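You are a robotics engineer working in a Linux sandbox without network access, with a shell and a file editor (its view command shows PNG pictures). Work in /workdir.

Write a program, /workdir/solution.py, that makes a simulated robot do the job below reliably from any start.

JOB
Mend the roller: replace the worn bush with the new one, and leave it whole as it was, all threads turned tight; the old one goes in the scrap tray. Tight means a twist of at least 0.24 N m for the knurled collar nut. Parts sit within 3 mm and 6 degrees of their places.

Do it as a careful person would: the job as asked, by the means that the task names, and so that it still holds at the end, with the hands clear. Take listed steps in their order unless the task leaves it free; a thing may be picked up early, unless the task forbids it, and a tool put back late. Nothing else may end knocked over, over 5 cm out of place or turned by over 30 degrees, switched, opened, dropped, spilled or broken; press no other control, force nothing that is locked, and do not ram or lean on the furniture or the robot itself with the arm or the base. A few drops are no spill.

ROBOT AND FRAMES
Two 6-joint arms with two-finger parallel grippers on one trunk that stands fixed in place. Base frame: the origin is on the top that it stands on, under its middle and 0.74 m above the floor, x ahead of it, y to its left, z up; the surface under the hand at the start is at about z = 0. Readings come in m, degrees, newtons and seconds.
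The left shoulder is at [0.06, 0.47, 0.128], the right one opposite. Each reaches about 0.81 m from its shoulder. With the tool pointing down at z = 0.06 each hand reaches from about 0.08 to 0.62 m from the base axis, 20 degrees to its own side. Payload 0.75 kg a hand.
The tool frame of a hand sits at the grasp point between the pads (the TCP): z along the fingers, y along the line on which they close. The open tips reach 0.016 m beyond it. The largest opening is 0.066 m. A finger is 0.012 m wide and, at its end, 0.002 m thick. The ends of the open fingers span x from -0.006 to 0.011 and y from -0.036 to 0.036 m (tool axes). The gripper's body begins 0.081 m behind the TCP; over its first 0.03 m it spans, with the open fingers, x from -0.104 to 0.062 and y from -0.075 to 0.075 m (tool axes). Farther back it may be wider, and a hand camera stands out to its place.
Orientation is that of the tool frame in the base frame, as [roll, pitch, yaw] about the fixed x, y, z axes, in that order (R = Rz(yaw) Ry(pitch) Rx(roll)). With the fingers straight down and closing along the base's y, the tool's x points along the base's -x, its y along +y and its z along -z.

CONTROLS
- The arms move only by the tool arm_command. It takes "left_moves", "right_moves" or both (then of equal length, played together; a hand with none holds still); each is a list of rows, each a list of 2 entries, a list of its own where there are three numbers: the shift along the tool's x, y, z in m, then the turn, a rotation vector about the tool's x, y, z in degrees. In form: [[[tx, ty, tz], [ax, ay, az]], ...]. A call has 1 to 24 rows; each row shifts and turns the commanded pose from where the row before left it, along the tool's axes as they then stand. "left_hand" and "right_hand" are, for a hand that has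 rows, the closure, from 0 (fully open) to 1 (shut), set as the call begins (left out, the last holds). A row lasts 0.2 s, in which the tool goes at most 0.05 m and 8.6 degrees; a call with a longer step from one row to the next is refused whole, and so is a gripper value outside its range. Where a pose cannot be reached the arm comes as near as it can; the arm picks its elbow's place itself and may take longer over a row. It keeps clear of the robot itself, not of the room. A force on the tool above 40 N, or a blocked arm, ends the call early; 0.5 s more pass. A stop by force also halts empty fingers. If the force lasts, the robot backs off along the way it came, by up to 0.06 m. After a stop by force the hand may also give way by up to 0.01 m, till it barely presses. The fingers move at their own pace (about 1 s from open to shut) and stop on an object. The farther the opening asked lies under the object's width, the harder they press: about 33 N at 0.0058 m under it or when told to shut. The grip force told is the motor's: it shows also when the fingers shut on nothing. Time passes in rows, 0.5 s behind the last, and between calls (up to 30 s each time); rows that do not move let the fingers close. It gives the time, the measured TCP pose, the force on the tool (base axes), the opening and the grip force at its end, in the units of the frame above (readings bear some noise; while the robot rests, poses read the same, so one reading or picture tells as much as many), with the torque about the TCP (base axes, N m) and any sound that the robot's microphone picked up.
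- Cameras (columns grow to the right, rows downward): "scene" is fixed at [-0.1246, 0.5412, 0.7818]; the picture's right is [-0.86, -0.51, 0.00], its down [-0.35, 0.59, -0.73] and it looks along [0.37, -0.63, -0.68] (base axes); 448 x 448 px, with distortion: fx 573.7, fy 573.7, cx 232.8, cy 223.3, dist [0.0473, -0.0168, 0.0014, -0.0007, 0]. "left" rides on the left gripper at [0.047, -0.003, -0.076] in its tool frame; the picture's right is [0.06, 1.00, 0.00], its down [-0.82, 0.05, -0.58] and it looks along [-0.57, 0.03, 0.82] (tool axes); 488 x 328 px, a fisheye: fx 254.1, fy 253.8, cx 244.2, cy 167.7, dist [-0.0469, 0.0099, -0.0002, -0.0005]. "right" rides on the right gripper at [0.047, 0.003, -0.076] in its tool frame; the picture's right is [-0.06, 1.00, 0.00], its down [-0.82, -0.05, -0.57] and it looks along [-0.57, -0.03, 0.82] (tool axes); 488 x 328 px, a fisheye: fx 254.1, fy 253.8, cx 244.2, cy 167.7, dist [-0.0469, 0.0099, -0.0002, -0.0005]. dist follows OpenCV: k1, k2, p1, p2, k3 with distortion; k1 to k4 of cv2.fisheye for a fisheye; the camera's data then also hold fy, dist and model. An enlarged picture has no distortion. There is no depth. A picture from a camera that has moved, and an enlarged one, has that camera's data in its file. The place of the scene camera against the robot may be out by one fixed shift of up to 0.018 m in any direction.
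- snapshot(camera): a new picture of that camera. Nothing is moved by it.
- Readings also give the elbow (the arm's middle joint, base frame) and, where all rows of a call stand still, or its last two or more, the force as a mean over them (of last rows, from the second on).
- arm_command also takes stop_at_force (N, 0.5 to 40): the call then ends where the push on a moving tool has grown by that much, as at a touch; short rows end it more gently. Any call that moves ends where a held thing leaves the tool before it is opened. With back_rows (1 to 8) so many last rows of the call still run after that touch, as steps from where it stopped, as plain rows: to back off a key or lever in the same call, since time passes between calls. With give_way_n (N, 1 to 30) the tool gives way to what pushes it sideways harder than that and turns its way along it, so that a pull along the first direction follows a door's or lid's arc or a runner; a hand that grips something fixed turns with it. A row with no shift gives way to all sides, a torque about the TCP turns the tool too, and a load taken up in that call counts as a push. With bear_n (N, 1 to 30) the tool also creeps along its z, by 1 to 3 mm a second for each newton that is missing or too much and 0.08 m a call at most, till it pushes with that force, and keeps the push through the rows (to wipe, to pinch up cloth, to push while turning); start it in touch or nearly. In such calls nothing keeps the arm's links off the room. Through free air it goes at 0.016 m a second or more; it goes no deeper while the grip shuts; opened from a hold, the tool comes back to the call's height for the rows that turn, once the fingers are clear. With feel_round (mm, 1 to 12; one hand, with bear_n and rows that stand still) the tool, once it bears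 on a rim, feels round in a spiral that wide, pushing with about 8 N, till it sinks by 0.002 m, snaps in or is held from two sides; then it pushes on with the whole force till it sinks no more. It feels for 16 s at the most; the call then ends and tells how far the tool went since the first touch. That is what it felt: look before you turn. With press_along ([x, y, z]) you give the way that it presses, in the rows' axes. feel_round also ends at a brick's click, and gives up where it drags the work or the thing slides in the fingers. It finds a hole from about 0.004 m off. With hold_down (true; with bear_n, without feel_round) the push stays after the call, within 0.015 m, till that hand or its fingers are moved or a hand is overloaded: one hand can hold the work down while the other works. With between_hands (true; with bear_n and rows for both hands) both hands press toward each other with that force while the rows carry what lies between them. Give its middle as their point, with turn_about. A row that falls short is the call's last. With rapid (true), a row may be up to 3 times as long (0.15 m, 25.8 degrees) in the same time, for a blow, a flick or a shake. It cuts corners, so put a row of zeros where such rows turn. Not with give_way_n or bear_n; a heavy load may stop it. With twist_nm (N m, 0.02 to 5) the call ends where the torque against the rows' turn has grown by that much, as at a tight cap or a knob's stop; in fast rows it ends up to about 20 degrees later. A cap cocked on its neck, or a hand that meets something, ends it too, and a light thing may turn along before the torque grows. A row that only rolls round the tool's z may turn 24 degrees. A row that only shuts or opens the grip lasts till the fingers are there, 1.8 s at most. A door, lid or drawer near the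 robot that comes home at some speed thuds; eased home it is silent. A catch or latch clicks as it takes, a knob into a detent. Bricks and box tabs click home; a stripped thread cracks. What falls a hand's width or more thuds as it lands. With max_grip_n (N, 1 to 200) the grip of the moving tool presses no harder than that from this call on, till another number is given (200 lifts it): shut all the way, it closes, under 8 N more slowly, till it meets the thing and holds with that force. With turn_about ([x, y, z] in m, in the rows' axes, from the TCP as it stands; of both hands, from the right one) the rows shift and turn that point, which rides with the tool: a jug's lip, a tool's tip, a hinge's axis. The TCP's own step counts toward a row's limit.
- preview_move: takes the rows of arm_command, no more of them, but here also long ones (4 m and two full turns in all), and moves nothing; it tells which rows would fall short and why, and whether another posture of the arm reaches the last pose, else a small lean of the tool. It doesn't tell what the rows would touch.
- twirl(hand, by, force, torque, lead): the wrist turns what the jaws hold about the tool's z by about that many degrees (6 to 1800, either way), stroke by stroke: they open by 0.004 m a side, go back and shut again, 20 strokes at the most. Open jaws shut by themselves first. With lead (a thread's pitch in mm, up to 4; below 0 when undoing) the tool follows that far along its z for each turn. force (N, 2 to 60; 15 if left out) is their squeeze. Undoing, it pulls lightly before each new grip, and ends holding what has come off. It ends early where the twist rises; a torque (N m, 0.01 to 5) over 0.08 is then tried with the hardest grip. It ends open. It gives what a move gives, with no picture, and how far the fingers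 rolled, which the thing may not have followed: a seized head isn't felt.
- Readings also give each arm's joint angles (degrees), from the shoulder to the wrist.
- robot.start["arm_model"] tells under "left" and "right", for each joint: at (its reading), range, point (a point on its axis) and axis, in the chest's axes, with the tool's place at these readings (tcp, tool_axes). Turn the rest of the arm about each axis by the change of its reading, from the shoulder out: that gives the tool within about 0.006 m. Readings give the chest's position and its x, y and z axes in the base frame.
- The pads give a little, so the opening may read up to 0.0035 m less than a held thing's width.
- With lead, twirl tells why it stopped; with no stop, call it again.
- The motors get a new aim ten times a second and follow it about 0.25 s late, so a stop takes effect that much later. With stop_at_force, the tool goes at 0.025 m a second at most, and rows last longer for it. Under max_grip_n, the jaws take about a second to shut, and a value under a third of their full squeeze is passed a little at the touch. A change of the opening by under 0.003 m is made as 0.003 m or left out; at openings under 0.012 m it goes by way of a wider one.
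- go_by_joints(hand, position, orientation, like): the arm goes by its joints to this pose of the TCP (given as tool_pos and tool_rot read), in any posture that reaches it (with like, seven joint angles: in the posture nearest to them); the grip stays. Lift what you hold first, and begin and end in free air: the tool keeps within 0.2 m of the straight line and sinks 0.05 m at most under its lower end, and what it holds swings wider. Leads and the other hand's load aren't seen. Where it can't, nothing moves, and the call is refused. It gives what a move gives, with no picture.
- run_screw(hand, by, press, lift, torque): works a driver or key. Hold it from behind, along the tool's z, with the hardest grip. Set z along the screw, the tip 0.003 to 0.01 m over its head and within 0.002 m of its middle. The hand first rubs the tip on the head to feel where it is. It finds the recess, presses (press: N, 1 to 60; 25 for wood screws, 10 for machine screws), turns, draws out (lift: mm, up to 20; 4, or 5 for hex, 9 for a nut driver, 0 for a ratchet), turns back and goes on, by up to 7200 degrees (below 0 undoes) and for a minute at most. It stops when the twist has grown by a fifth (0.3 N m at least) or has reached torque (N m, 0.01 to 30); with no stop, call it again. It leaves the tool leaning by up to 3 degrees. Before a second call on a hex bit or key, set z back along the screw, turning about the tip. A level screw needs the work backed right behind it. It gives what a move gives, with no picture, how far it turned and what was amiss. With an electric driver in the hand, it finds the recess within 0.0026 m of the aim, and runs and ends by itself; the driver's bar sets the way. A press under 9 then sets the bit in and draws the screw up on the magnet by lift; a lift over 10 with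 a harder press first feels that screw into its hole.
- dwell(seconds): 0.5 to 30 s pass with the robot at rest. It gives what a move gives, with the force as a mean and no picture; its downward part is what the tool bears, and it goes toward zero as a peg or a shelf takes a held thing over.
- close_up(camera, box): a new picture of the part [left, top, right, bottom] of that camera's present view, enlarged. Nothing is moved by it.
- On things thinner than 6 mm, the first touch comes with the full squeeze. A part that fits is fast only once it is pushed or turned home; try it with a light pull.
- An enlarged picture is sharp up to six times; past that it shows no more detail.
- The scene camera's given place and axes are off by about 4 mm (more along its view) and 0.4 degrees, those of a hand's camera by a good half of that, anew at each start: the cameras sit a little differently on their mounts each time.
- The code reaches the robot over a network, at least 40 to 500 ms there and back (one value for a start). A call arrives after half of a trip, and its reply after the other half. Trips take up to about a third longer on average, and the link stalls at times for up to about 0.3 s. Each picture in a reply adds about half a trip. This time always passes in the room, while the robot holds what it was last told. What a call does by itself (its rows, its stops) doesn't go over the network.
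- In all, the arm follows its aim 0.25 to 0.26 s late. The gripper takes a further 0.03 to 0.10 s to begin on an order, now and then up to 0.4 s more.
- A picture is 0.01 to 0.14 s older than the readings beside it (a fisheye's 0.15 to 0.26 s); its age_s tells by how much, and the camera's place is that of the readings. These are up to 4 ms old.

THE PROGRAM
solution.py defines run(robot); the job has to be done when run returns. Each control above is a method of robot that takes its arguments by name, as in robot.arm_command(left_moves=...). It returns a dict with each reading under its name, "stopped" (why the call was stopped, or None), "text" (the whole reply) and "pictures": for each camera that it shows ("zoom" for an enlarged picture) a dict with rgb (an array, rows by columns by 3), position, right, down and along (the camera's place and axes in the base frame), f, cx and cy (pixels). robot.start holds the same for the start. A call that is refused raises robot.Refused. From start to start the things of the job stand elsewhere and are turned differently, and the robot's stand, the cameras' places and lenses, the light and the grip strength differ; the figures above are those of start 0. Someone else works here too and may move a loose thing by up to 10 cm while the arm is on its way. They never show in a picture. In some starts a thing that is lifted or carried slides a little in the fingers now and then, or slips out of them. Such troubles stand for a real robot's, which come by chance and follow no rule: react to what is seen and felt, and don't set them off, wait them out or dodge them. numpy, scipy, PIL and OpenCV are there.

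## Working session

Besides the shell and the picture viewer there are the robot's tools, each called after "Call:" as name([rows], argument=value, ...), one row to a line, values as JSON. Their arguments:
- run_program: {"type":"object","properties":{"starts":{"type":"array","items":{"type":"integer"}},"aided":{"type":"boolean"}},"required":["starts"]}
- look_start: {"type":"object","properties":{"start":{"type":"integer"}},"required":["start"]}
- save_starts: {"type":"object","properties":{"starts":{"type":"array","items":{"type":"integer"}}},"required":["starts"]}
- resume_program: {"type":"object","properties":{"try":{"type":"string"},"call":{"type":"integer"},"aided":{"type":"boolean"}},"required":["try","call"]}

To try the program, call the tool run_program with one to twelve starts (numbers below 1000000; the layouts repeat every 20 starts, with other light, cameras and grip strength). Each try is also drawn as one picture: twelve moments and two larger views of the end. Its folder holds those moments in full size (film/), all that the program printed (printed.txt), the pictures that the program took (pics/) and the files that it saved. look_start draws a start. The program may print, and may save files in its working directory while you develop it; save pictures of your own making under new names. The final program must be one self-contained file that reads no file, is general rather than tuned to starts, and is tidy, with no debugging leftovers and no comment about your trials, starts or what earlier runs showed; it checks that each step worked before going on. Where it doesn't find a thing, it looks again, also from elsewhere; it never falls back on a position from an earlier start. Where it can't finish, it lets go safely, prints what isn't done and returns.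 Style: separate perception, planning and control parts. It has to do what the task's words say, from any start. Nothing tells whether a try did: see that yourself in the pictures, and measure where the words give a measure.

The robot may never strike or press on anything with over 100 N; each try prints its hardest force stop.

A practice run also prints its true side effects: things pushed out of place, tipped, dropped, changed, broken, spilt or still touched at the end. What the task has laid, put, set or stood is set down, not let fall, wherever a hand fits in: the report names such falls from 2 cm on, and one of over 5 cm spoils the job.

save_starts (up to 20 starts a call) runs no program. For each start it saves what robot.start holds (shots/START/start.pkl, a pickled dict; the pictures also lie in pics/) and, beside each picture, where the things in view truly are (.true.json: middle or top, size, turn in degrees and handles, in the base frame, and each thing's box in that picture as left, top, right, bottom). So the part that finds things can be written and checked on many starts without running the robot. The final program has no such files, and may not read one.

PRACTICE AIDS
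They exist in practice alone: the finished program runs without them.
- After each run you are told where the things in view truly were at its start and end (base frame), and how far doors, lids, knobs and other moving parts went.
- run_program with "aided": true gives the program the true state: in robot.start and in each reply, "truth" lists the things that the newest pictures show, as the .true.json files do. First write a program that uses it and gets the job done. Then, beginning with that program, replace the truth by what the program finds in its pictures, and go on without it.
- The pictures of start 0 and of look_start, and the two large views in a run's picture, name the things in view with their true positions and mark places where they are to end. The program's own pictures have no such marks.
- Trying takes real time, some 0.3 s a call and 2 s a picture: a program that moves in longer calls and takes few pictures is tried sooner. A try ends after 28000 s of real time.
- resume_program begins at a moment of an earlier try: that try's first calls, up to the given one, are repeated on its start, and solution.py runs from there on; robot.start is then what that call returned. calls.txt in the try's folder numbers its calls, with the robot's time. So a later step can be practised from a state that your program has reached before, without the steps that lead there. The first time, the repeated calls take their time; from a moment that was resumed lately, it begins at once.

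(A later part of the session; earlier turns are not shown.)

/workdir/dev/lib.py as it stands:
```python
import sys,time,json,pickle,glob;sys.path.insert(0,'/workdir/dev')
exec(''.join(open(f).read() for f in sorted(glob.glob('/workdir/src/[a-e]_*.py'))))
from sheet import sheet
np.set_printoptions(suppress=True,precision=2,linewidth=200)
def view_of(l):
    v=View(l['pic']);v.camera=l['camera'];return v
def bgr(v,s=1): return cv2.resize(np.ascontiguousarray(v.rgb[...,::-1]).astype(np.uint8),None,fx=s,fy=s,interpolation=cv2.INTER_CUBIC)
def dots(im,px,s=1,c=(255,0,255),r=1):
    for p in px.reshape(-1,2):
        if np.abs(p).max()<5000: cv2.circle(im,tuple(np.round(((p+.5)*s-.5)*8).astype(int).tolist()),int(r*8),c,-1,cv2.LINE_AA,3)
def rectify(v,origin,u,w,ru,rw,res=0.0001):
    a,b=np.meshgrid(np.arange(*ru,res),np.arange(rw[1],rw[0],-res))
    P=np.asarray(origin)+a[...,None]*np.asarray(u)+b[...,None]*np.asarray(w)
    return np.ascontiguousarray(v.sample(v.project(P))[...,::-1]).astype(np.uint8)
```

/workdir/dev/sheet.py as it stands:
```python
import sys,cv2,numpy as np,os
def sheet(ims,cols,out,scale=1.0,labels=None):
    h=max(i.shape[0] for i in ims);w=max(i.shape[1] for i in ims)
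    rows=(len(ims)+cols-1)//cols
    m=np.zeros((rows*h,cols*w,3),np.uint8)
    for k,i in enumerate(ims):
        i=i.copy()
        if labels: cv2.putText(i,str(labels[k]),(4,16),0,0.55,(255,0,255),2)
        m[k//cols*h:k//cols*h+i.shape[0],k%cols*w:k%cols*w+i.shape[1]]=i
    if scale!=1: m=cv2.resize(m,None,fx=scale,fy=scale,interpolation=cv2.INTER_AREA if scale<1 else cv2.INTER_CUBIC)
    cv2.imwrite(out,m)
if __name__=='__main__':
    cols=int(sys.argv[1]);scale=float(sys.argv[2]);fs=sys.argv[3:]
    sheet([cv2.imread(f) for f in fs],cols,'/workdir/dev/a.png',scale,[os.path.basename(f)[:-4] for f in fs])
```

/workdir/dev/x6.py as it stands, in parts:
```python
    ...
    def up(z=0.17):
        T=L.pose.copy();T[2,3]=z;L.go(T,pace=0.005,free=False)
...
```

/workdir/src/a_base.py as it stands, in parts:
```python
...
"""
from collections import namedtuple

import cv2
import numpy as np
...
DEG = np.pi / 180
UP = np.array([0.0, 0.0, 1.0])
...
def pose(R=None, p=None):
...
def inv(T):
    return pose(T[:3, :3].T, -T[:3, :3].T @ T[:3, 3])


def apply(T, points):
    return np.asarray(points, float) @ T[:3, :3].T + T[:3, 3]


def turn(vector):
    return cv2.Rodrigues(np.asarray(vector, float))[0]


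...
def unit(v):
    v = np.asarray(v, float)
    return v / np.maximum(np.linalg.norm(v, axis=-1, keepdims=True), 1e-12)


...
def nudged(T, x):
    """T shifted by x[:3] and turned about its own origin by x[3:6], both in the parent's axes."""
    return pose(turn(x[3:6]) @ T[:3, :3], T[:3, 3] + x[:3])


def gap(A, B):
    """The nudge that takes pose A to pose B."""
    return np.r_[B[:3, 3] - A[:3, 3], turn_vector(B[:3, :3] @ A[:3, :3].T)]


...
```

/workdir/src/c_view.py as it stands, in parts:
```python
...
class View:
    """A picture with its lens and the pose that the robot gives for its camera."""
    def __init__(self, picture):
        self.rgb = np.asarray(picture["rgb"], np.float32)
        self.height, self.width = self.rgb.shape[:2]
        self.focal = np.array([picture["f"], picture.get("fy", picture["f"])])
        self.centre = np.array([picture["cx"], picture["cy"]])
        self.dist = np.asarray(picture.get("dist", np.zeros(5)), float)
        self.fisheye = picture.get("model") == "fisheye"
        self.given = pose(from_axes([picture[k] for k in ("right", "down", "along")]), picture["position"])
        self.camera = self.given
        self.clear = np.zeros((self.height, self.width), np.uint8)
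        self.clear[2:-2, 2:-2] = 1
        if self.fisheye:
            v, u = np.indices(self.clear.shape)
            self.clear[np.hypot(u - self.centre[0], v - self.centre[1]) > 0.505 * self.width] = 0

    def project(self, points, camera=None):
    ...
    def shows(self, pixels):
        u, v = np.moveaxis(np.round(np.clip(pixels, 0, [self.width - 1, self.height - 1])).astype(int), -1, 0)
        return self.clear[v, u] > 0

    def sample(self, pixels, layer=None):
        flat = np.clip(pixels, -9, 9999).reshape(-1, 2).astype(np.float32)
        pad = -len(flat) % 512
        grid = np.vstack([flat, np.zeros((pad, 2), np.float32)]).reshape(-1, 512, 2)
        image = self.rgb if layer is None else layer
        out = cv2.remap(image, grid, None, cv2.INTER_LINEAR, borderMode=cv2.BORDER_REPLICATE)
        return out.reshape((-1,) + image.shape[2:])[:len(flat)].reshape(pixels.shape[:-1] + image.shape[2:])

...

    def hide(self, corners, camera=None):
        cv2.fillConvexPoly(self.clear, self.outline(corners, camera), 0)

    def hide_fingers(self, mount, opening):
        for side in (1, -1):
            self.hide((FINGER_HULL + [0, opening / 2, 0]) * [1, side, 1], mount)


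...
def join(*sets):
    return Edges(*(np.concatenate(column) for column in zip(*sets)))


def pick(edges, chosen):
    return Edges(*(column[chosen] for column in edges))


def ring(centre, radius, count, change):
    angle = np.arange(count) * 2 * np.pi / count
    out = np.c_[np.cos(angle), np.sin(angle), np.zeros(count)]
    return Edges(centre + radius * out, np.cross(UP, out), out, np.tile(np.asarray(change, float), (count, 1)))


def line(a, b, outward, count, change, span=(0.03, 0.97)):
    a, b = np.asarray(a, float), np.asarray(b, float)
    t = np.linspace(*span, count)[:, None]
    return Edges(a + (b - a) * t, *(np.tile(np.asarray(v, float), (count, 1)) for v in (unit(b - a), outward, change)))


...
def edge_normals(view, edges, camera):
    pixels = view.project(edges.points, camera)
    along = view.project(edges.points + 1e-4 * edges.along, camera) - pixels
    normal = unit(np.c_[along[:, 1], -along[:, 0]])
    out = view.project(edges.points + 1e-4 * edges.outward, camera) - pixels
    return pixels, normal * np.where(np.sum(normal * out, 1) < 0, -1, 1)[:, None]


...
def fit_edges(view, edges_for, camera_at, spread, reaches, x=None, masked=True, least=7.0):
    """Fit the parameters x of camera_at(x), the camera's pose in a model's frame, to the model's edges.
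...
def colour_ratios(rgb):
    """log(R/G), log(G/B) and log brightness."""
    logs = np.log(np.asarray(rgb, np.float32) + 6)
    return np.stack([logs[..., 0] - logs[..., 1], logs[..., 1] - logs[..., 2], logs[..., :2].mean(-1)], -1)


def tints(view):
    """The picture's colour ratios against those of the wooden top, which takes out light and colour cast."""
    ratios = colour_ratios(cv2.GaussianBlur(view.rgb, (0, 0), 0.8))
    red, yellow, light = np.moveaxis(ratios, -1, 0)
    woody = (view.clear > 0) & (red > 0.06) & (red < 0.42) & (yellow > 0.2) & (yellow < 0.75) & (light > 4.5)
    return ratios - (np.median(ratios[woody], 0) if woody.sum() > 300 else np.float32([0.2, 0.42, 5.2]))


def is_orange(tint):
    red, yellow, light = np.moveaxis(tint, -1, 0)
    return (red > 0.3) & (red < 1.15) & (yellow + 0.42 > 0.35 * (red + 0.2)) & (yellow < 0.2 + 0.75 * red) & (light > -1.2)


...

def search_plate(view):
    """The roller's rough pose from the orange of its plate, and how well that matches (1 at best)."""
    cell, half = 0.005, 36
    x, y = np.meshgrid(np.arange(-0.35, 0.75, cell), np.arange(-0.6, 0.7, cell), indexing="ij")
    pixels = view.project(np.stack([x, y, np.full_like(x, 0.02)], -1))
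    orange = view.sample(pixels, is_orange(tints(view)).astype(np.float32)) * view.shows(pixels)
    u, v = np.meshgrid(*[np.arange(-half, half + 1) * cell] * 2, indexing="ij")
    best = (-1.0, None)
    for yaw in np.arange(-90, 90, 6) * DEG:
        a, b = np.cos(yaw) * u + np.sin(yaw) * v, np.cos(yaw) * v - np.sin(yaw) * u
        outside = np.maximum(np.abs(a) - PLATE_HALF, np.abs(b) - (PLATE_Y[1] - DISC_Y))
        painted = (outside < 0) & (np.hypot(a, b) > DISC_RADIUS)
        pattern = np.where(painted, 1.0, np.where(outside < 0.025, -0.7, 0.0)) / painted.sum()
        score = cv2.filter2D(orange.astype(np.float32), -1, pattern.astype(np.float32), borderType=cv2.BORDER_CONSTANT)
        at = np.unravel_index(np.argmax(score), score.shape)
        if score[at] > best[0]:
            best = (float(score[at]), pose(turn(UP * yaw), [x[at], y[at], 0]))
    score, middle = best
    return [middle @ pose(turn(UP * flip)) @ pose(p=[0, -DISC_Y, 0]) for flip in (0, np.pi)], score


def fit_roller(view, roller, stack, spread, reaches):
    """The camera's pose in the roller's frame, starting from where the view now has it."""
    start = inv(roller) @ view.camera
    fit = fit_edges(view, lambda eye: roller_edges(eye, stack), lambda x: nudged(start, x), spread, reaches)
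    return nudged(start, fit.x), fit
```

View /workdir/dev/a.png

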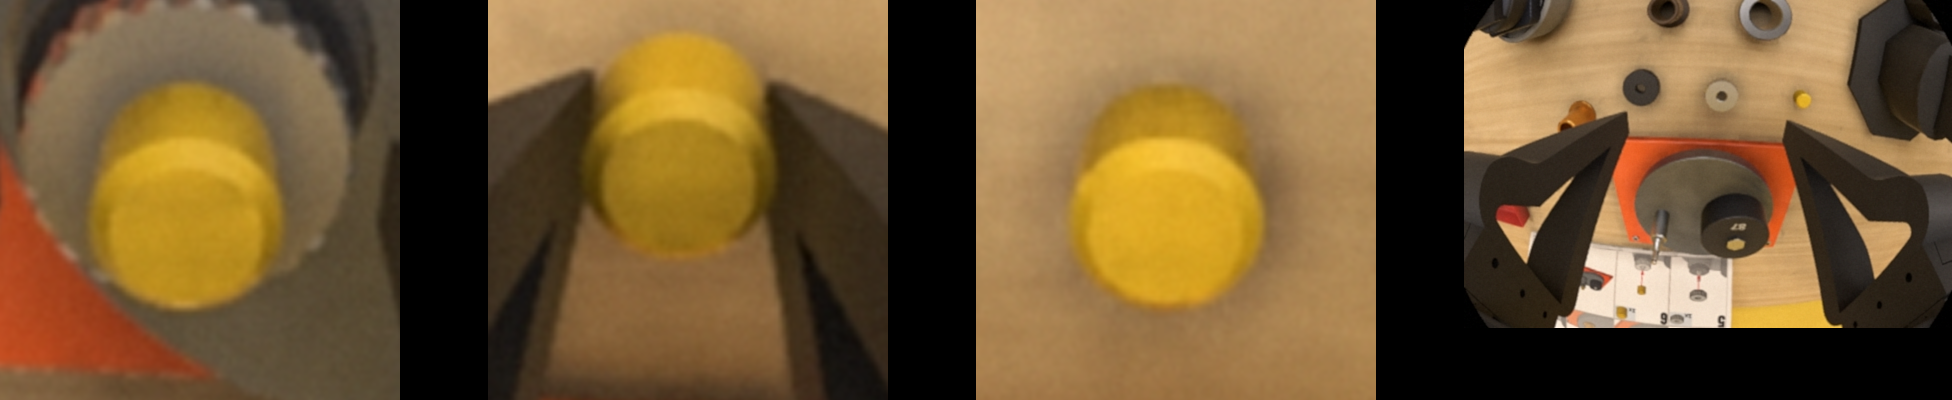

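```bash
cd /workdir && cat > src/b_shapes.py <<'E'
# ---------------------------------------------------------------------------------------------
# Known shapes
# ---------------------------------------------------------------------------------------------

# The roller, in a frame on the table under its pin, with y toward the big bending die.
PLATE_HALF, PLATE_Y, PLATE_RIM, PLATE_FOOT = 0.0998, (-0.0698, 0.1798), 0.0104, 0.001
DISC_Y, DISC_RADIUS, DISC_RIM = 0.0549, 0.0934, 0.0334
DIE_Y, DIE_RADIUS, DIE_RIM = 0.0948, 0.0432, 0.0725
SHANK_RADIUS, SHANK_TOP, THREAD_TOP, PIN_TOP, PITCH = 0.010, 0.079, 0.098, 0.1145, 0.0015

TRAY_HALF, TRAY_RIM, TRAY_FLOOR = (0.07, 0.055), 0.035, 0.004
LEAFLET_HALF, LEAFLET_TOP, LEAFLET_LEAN = 0.21, 0.267, 25 * DEG

# A finger in the tool frame, y counted from its inner face: a hull round it, and the ends of its outline's
# straight stretches (tip, heel of the tip, a point up its back, a point up its inner edge).
WIDEST = 0.066
FINGER_HULL = np.array([[11, -1, 18], [-3, -1, 18], [11, 3, 18], [21, 0, -35], [21, 45, -35], [22, 60, -60],
                        [-30, 2, -80], [20, -1, -80], [-30, 60, -80]]) / 1000
FINGER_CORNERS = np.array([[8.9, 0.2, 16.2], [-1.5, 0.2, 16.2], [15.5, 18.2, -20], [-19.7, 4.7, -40]]) / 1000

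# Colour changes across an edge, as weights on red, green and blue.
ANY, BRIGHTER, LESS_RED, WARMER = (0, 0, 0), (0.5, 0.5, 0), (-1, 1, 0), (1, 0, -1)


class Part:
    """A turned part of the stack, in a frame at the middle of its foot; all sizes are given in mm.

    outer and inner are its profile as (radius, height) from the foot up. width is what the fingers span,
    seat the height of its foot on the roller, mouth the height at which it starts to fit closely,
    hold the TCP's place (back from the axis, up from the foot) and tint the range of its colour.
    """

    def __init__(self, name, outer, inner, width, seat, mouth, hold, tint):
        self.name, self.tint = name, np.array(tint)
        self.outer, self.inner, self.hold = (np.array(sizes) / 1000 for sizes in (outer, inner, hold))
        self.width, self.seat, self.mouth = width / 1000, seat / 1000, mouth / 1000
        self.radius, self.height = max(self.outer[:, 0].max(), self.width / 2), self.outer[-1, 1]

    def contains(self, points, margin=0.0001):
        r, z = np.hypot(points[..., 0], points[..., 1]), points[..., 2]
        between = (r < np.interp(z, *self.outer.T[::-1]) - margin) & (r > np.interp(z, *self.inner.T[::-1]) + margin)
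        return between & (z > margin) & (z < self.height - margin)

    def hull(self, margin=0.0):
        """Corners of a prism round the part."""
        r = self.radius + margin
        angles = np.arange(12) * np.pi / 6
        return np.array([[r * np.cos(a), r * np.sin(a), z] for a in angles for z in (-margin, self.height + margin)])


BUSH_PROFILE = [(20, 0), (20, 4), (14, 4.01), (14, 43), (13, 44)], [(11.3, 0), (10.15, 1), (10.15, 43), (11.3, 44)]
CAP = Part("grease nipple cap", [(9, 0), (9, 14), (7, 16)], [(3.5, 0), (3.5, 11), (0, 11.01)],
           width=18, seat=105, mouth=114.5, hold=(3, 19), tint=[(-0.15, 0.35, -0.9), (0.2, 2.5, 0.6)])
NUT = Part("collar nut", [(16.6, 0), (16.6, 16)], [(6, 0), (5.25, 0.75), (5.25, 15.25), (6, 16)],
           width=36, seat=89, mouth=114.5, hold=(0, 21), tint=[(-0.3, -0.6, -0.9), (0.1, 0.25, 0.6)])
COLLAR = Part("thrust collar", [(20.2, 0), (21, 0.8), (21, 9.2), (20.2, 10)], [(6.2, 0), (5.3, 0.9), (5.3, 9.1), (6.2, 10)],
              width=42, seat=79, mouth=114.5, hold=(3, 17.5), tint=[(-0.35, -0.7, -2.5), (0.1, 0.1, -0.45)])
SLEEVE = Part("steel sleeve", [(23.3, 0), (24.5, 1.2), (24.5, 38.8), (23.3, 40)], [(15.4, 0), (14.3, 1.1), (14.3, 38.9), (15.4, 40)],
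              width=49, seat=38, mouth=78, hold=(0, 30), tint=[(-0.3, -0.6, -1.3), (0.12, 0.25, 0.5)])
WORN_BUSH = Part("worn bush", *BUSH_PROFILE,
                 width=28, seat=34, mouth=79, hold=(0, 34), tint=[(-0.02, -0.3, -2.2), (0.35, 0.22, -0.4)])
NEW_BUSH = Part("new bush", *BUSH_PROFILE,
                width=28, seat=34, mouth=79, hold=(0, 34), tint=[(0.14, 0.24, -1.6), (0.7, 1.6, 0.3)])


E
python3 - <<'E'
s=open('/workdir/src/c_view.py').read()
a=s.index("def search_plate");b=s.index("def fit_roller")
s=s[:a]+'''def is_red(tint):
    red, yellow, _ = np.moveaxis(tint, -1, 0)
    return (red > 0.45) & (yellow + 0.42 < 0.1 + 0.4 * red)


def is_white(tint):
    red, yellow, light = np.moveaxis(tint, -1, 0)
    return (red < -0.04) & (red > -0.25) & (yellow < -0.12) & (light > -0.55)


def is_wood(tint):
    red, yellow, light = np.moveaxis(tint, -1, 0)
    return (np.abs(red - 0.02) < 0.09) & (np.abs(yellow - 0.02) < 0.13) & (light > -0.7)


CELL = 0.005
TABLE = np.stack(np.meshgrid(np.arange(-0.35, 0.75, CELL), np.arange(-0.6, 0.7, CELL), [0.0], indexing="ij"), -1)[:, :, 0]


def from_above(view, layer, height):
    """A layer of the picture laid out on the table's grid at some height; zero where nothing shows."""
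    pixels = view.project(TABLE + UP * height)
    return (view.sample(pixels, layer.astype(np.float32)) * view.shows(pixels)).astype(np.float32)


def match_pattern(plan, pattern, yaws, allowed=True):
    """Where on the table, and how turned, pattern(x, y) matches the plan best, and how well (1 at best)."""
    u, v = np.meshgrid(*[np.arange(-48, 49) * CELL] * 2, indexing="ij")
    best = (None, -np.inf)
    for yaw in yaws:
        weights = pattern(np.cos(yaw) * u + np.sin(yaw) * v, np.cos(yaw) * v - np.sin(yaw) * u)
        weights = (weights / weights[weights > 0].sum()).astype(np.float32)
        score = np.where(allowed, cv2.filter2D(plan, -1, weights, borderType=cv2.BORDER_CONSTANT), -1)
        at = np.unravel_index(np.argmax(score), score.shape)
        if score[at] > best[1]:
            best = (pose(turn(UP * yaw), TABLE[at]), float(score[at]))
    return best


def search_plate(view):
    """The roller's two possible rough poses from the orange of its plate, and how well that matches."""
    def pattern(x, y):
        outside = np.maximum(np.abs(x) - PLATE_HALF, np.abs(y) - (PLATE_Y[1] - DISC_Y))
        return np.where((outside < 0) & (np.hypot(x, y) > DISC_RADIUS), 1.0, np.where(outside < 0.025, -0.7, 0.0))

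    middle, score = match_pattern(from_above(view, is_orange(view.tints), 0.02), pattern, np.arange(-90, 90, 6) * DEG)
    return [middle @ pose(turn(UP * flip)) @ pose(p=[0, -DISC_Y, 0]) for flip in (0, np.pi)], score


def search_tray(view, allowed):
    """The pose of the red tray's middle, and how well it matches."""
    def pattern(x, y):
        outside = np.maximum(np.abs(x) - TRAY_HALF[0], np.abs(y) - TRAY_HALF[1])
        return np.where(outside < 0, 1.0, np.where(outside < 0.03, -0.4, 0.0))

    plan = from_above(view, is_red(view.tints) - 1.0 * is_wood(view.tints), 0.6 * TRAY_RIM)
    return match_pattern(plan, pattern, np.arange(0, 180, 9) * DEG, allowed)


def search_leaflet(views, allowed):
    """The pose of the middle of the leaflet's foot, x away from the robot, and how well it matches."""
    def pattern(x, y):
        board = (x > 0) & (x < 0.035) & (np.abs(y) < LEAFLET_HALF)
        return np.where(board, 1.0, np.where((x > -0.025) & (x < 0.02) & (np.abs(y) < LEAFLET_HALF + 0.04), -1.0, 0.0))

    plans = np.array([from_above(view, is_white(view.tints) - 1.0 * is_wood(view.tints), 0.0) for view in views])
    plan = np.where(plans.min(0) < -0.5, -0.6, 0.6 * plans.max(0)).astype(np.float32)
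    return match_pattern(plan, pattern, np.arange(-45, 46, 3) * DEG, allowed)


def part_edges(part, eye):
    """The rims and side outlines of a part that can be seen from the eye, in the part's frame."""
    sets = [ring([0, 0, z], r, int(2400 * r) + 16, ANY) for r, z in np.vstack([part.outer, part.inner]) if r > 0]
    distance, bearing = np.hypot(*eye[:2]), np.arctan2(eye[1], eye[0])
    for (r, low), (next_r, high) in zip(part.outer, part.outer[1:]):
        if r == next_r and r < distance:
            for angle in bearing + np.arccos(r / distance) * np.array([1, -1]):
                out = np.array([np.cos(angle), np.sin(angle), 0])
                sets.append(line(r * out + UP * low, r * out + UP * high, out, int(400 * (high - low)) + 1, ANY, (0.1, 0.9)))
    edges = join(*sets)
    steps = np.geomspace(0.0003, 0.06, 24)[:, None, None]
    return pick(edges, ~part.contains(edges.points + steps * unit(eye - edges.points)).any(0))


def match_part(view, part, guess, shifts, blur):
    """The shift of the guessed pose at which the part's outlines follow the picture's best, and how well."""
    camera = inv(guess) @ view.camera
    edges = part_edges(part, camera[:3, 3])
    normal = edge_normals(view, edges, camera)[1]
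    wanted = np.c_[normal[:, 0] ** 2 - normal[:, 1] ** 2, 2 * normal[:, 0] * normal[:, 1]]
    pixels = view.project(apply(guess, edges.points) + shifts[:, None])
    seen = view.shows(pixels)
    agreement = np.sum(view.sample(pixels, view.grain(blur)) * wanted, -1) * seen
    score = agreement.sum(1) / np.maximum(seen.sum(1), 0.7 * len(wanted))
    return pose(p=shifts[np.argmax(score)]) @ guess, float(score.max())


def fit_part(view, part, guess, freedom):
    """Fit a part's pose closely; the columns of freedom are the nudges by which it may be off."""
    fit = fit_edges(view, lambda eye: part_edges(part, eye), lambda x: inv(nudged(guess, freedom @ x)) @ view.camera,
                    np.ones(freedom.shape[1]), (3, 2, 1.5), least=4.0)
    return match_part(view, part, nudged(guess, freedom @ fit.x), np.zeros((1, 3)), 0.7)


def part_tint(view, part, place):
    """The usual tint of the part's surface where the view shows it."""
    eye = (inv(place) @ view.camera)[:3, 3]
    wall = (part.outer[-1, 0] + part.inner[-1, 0]) / 2
    rings = [(wall, part.height), (wall, 0)] + [(np.interp(z, *part.outer.T[::-1]), z) for z in part.height * np.array([0.6])]
    points = np.vstack([ring([0, 0, z], r, 40, ANY).points for r, z in rings])
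    pixels = view.project(apply(place, points))
    seen = view.shows(pixels) & ~part.contains(points + 0.001 * unit(eye - points))
    return np.median(view.sample(pixels[seen], view.tints), 0) if seen.sum() > 5 else np.full(3, np.nan)


def grid(first, second, step, axes=(0, 1)):
    """Shifts over two ranges along two of the axes."""
    a, b = np.meshgrid(*(np.arange(low, high + step / 2, step) for low, high in (first, second)))
    return a.reshape(-1, 1) * np.eye(3)[axes[0]] + b.reshape(-1, 1) * np.eye(3)[axes[1]]


'''+s[b:]
a=s.index("def tints(view)");b=s.index("def is_orange")
s=s[:a]+s[b:]
s=s.replace('''    def hide(self, corners''','''    @cached_property
    def tints(self):
        """Colour ratios against those of the wooden top, which takes out the light and the colour cast."""
        ratios = colour_ratios(cv2.GaussianBlur(self.rgb, (0, 0), 0.8))
        red, yellow, light = np.moveaxis(ratios, -1, 0)
        woody = (self.clear > 0) & (red > 0.06) & (red < 0.42) & (yellow > 0.2) & (yellow < 0.75) & (light > 4.5)
        return ratios - (np.median(ratios[woody], 0) if woody.sum() > 300 else np.float32([0.2, 0.42, 5.2]))

    def grain(self, blur):
        """The direction of the edges at each pixel, as a vector of doubled angle that is 1 long at a clear edge."""
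        if blur not in self.grains:
            logs = cv2.GaussianBlur(np.log(self.rgb + 25), (0, 0), 0.7)
            du, dv = (cv2.Sobel(logs, -1, *order, scale=1 / 8) for order in ((1, 0), (0, 1)))
            doubled = np.stack([np.sum(du * du - dv * dv, -1), np.sum(2 * du * dv, -1)], -1)
            doubled /= np.sum(du * du + dv * dv, -1)[..., None] + 0.025**2
            self.grains[blur] = cv2.GaussianBlur(doubled, (0, 0), blur)
        return self.grains[blur]

    def hide(self, corners''',1)
s=s.replace("        self.camera = self.given\n","        self.camera = self.given\n        self.grains = {}\n")
open('/workdir/src/c_view.py','w').write(s)
s=open('/workdir/src/a_base.py').read()
s=s.replace("from collections import namedtuple\n","from collections import namedtuple\nfrom functools import cached_property\n")
open('/workdir/src/a_base.py','w').write(s)
E
cat > dev/t15.py <<'E'
exec(open('dev/lib.py').read())
LOG=pickle.load(open('runs/013_start0/log.pkl','rb'));pin=LOG[0]['roller'][:3,3]
def held(l,part,guess):
    v=View(l['pic']);v.camera=l['eye'];v.hide_fingers(l['eye'],l['opening'])
    best=max((match_part(v,part,nudged(guess,np.r_[0,0,0,0,p*DEG,0]),grid((-.006,.006),(-.006,.012),.001,(0,2)),1.2) for p in range(-12,13,4)),key=lambda m:m[1])
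    F=np.diag([.002,.001,.002,.5*DEG,4*DEG,0])[:,:5]
    P,s=fit_part(v,part,best[0],F);g=gap(guess,P);return g[:3]*1000,g[3:5]/DEG,round(best[1],2),round(s,2),part_tint(v,part,P)
for part,z,g,ii in ((CAP,.105,5,(5,6,7)),(NUT,.102,12,(12,13,15)),(COLLAR,.079,21,(21,22,24)),(SLEEVE,.038,30,(30,31,33)),(WORN_BUSH,.034,39,(39,40,42))):
    inh=inv(LOG[g]['tool'])@pose(p=pin+[0,0,z])
    for i in ii: t=time.time();print(LOG[i]['tag'],*held(LOG[i],part,inh),round(time.time()-t,2))
for part,p,ii in ((CAP,(.128,.309),(8,9,51)),(NUT,(.131,.217),(16,17,51)),(COLLAR,(.126,.13),(25,26,51)),(SLEEVE,(.04,.249),(34,35,51)),(WORN_BUSH,(.04,.16),(43,44,51)),(NEW_BUSH,(.161,.047),(0,1,2,51))):
    for i in ii:
        l=LOG[i];v=view_of(l);v.hide_fingers(l['eye'],l['opening']) if 0 else None
        v.camera=l['eye'];v.hide_fingers(l['eye'],l['opening']);v.camera=l['camera'];G=pose(p=[*p,0])
        P,s0=match_part(v,part,G,grid((-.015,.015),(-.015,.015),.0015),1.2);P,s=fit_part(v,part,P,np.diag([.002,.002,.0007,0,0,0])[:,:3])
        print(part.name,l['tag'],gap(G,P)[:3]*1000,round(s0,2),round(s,2),part_tint(v,part,P))
E
python3 dev/t15.py
```

```text
cap gripped [ 0.01  0.12 -0.95] [-0.04 -0.18] 0.55 0.61 [ 0.04  0.98 -0.19] 0.13
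cap lifted [-0.21  0.15 -0.38] [ 0.01 -0.03] 0.54 0.59 [ 0.04  0.98 -0.14] 0.12
cap over [-0.3   0.11 -0.23] [-0.03 -0.16] 0.54 0.62 [ 0.05  1.   -0.22] 0.11
nut undone [ 2.32  0.07 -3.33] [0.05 2.  ] 0.65 0.69 [-0.05 -0.05 -0.69] 0.14
nut lifted [ 1.24  0.27 -2.16] [0.04 0.27] 0.57 0.63 [-0.05 -0.05 -0.67] 0.14
nut over [ 6.    0.04 -6.28] [-0.06  7.72] 0.43 0.49 [-0.01  0.02 -0.34] 0.13
collar gripped [ 0.14 -0.49 -0.06] [0.06 1.01] 0.54 0.59 [-0.09 -0.26 -1.38] 0.16
collar lifted [-0.31 -0.61  0.59] [ 0.02 -0.13] 0.68 0.77 [-0.07 -0.19 -1.27] 0.31
collar over [-0.35 -0.59  0.57] [-0.02 -0.41] 0.77 0.86 [-0.05 -0.13 -1.28] 0.44
sleeve gripped [ 0.19 -0.72 -0.04] [0.09 0.24] 0.53 0.6 [-0.04 -0.06 -0.75] 0.25
sleeve lifted [ 0.04 -0.77  0.13] [0.19 0.07] 0.7 0.82 [ 0.01  0.02 -0.58] 0.16
sleeve over [ 0.1  -0.69  0.11] [0.02 0.06] 0.64 0.76 [ 0.01  0.03 -0.58] 0.17
bush gripped [ 0.16  0.36 -0.35] [0.22 0.28] 0.53 0.6 [ 0.05 -0.05 -1.18] 0.24
bush lifted [-0.1  0.4 -0.4] [ 0.17 -0.02] 0.7 0.78 [ 0.07  0.   -1.02] 0.17
bush over [-0.08  0.38 -0.45] [ 0.18 -0.01] 0.68 0.77 [ 0.1   0.08 -1.05] 0.16
grease nipple cap cap down [-0.01  0.73 -0.6 ] 0.69 0.84 [0.05 1.06 0.06]
grease nipple cap cap left [-0.2   0.48 -0.23] 0.76 0.82 [0.02 0.91 0.11]
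grease nipple cap parked [-0.49  0.79  0.04] 0.71 0.79 [0.03 0.99 0.14]
collar nut nut down [-1.5   0.62  1.22] 0.38 0.53 [-0.01  0.03 -0.3 ]
collar nut nut left [-1.53  0.21  0.71] 0.59 0.66 [-0.06 -0.09 -0.22]
collar nut parked [-1.19  0.67  0.23] 0.65 0.76 [-0.07 -0.09 -0.09]
thrust collar collar down [-0.2  -0.53 -0.67] 0.7 0.84 [-0.05 -0.13 -1.16]
thrust collar collar left [-0.35 -0.36 -0.22] 0.79 0.86 [-0.09 -0.23 -1.03]
thrust collar parked [-0.49 -0.34 -0.3 ] 0.75 0.8 [-0.09 -0.23 -0.96]
steel sleeve sleeve down [-0.94  0.64 -0.61] 0.56 0.69 [ 0.01  0.06 -0.51]
steel sleeve sleeve left [-1.27  0.59 -0.1 ] 0.65 0.73 [-0.05 -0.08 -0.54]
steel sleeve parked [-0.82  1.11  0.15] 0.75 0.81 [-0.15 -0.31 -0.36]
worn bush bush down [-1.08  0.18  0.08] 0.75 0.84 [ 0.09  0.06 -0.94]
worn bush bush left [-1.23  0.41  0.01] 0.75 0.81 [ 0.07 -0.01 -0.77]
worn bush parked [-0.92  0.5   0.06] 0.74 0.8 [ 0.04 -0.04 -0.72]
new bush a [-15. -15.   0.] 0.0 0.0 [nan nan nan]
new bush b [-0.36 -0.19  0.12] 0.63 0.68 [ 0.17  0.33 -0.3 ]
new bush c [-15. -15.   0.] 0.0 0.0 [nan nan nan]
new bush parked [-2.48  2.68  0.02] 0.22 0.21 [ 0.2   0.35 -0.24]
```

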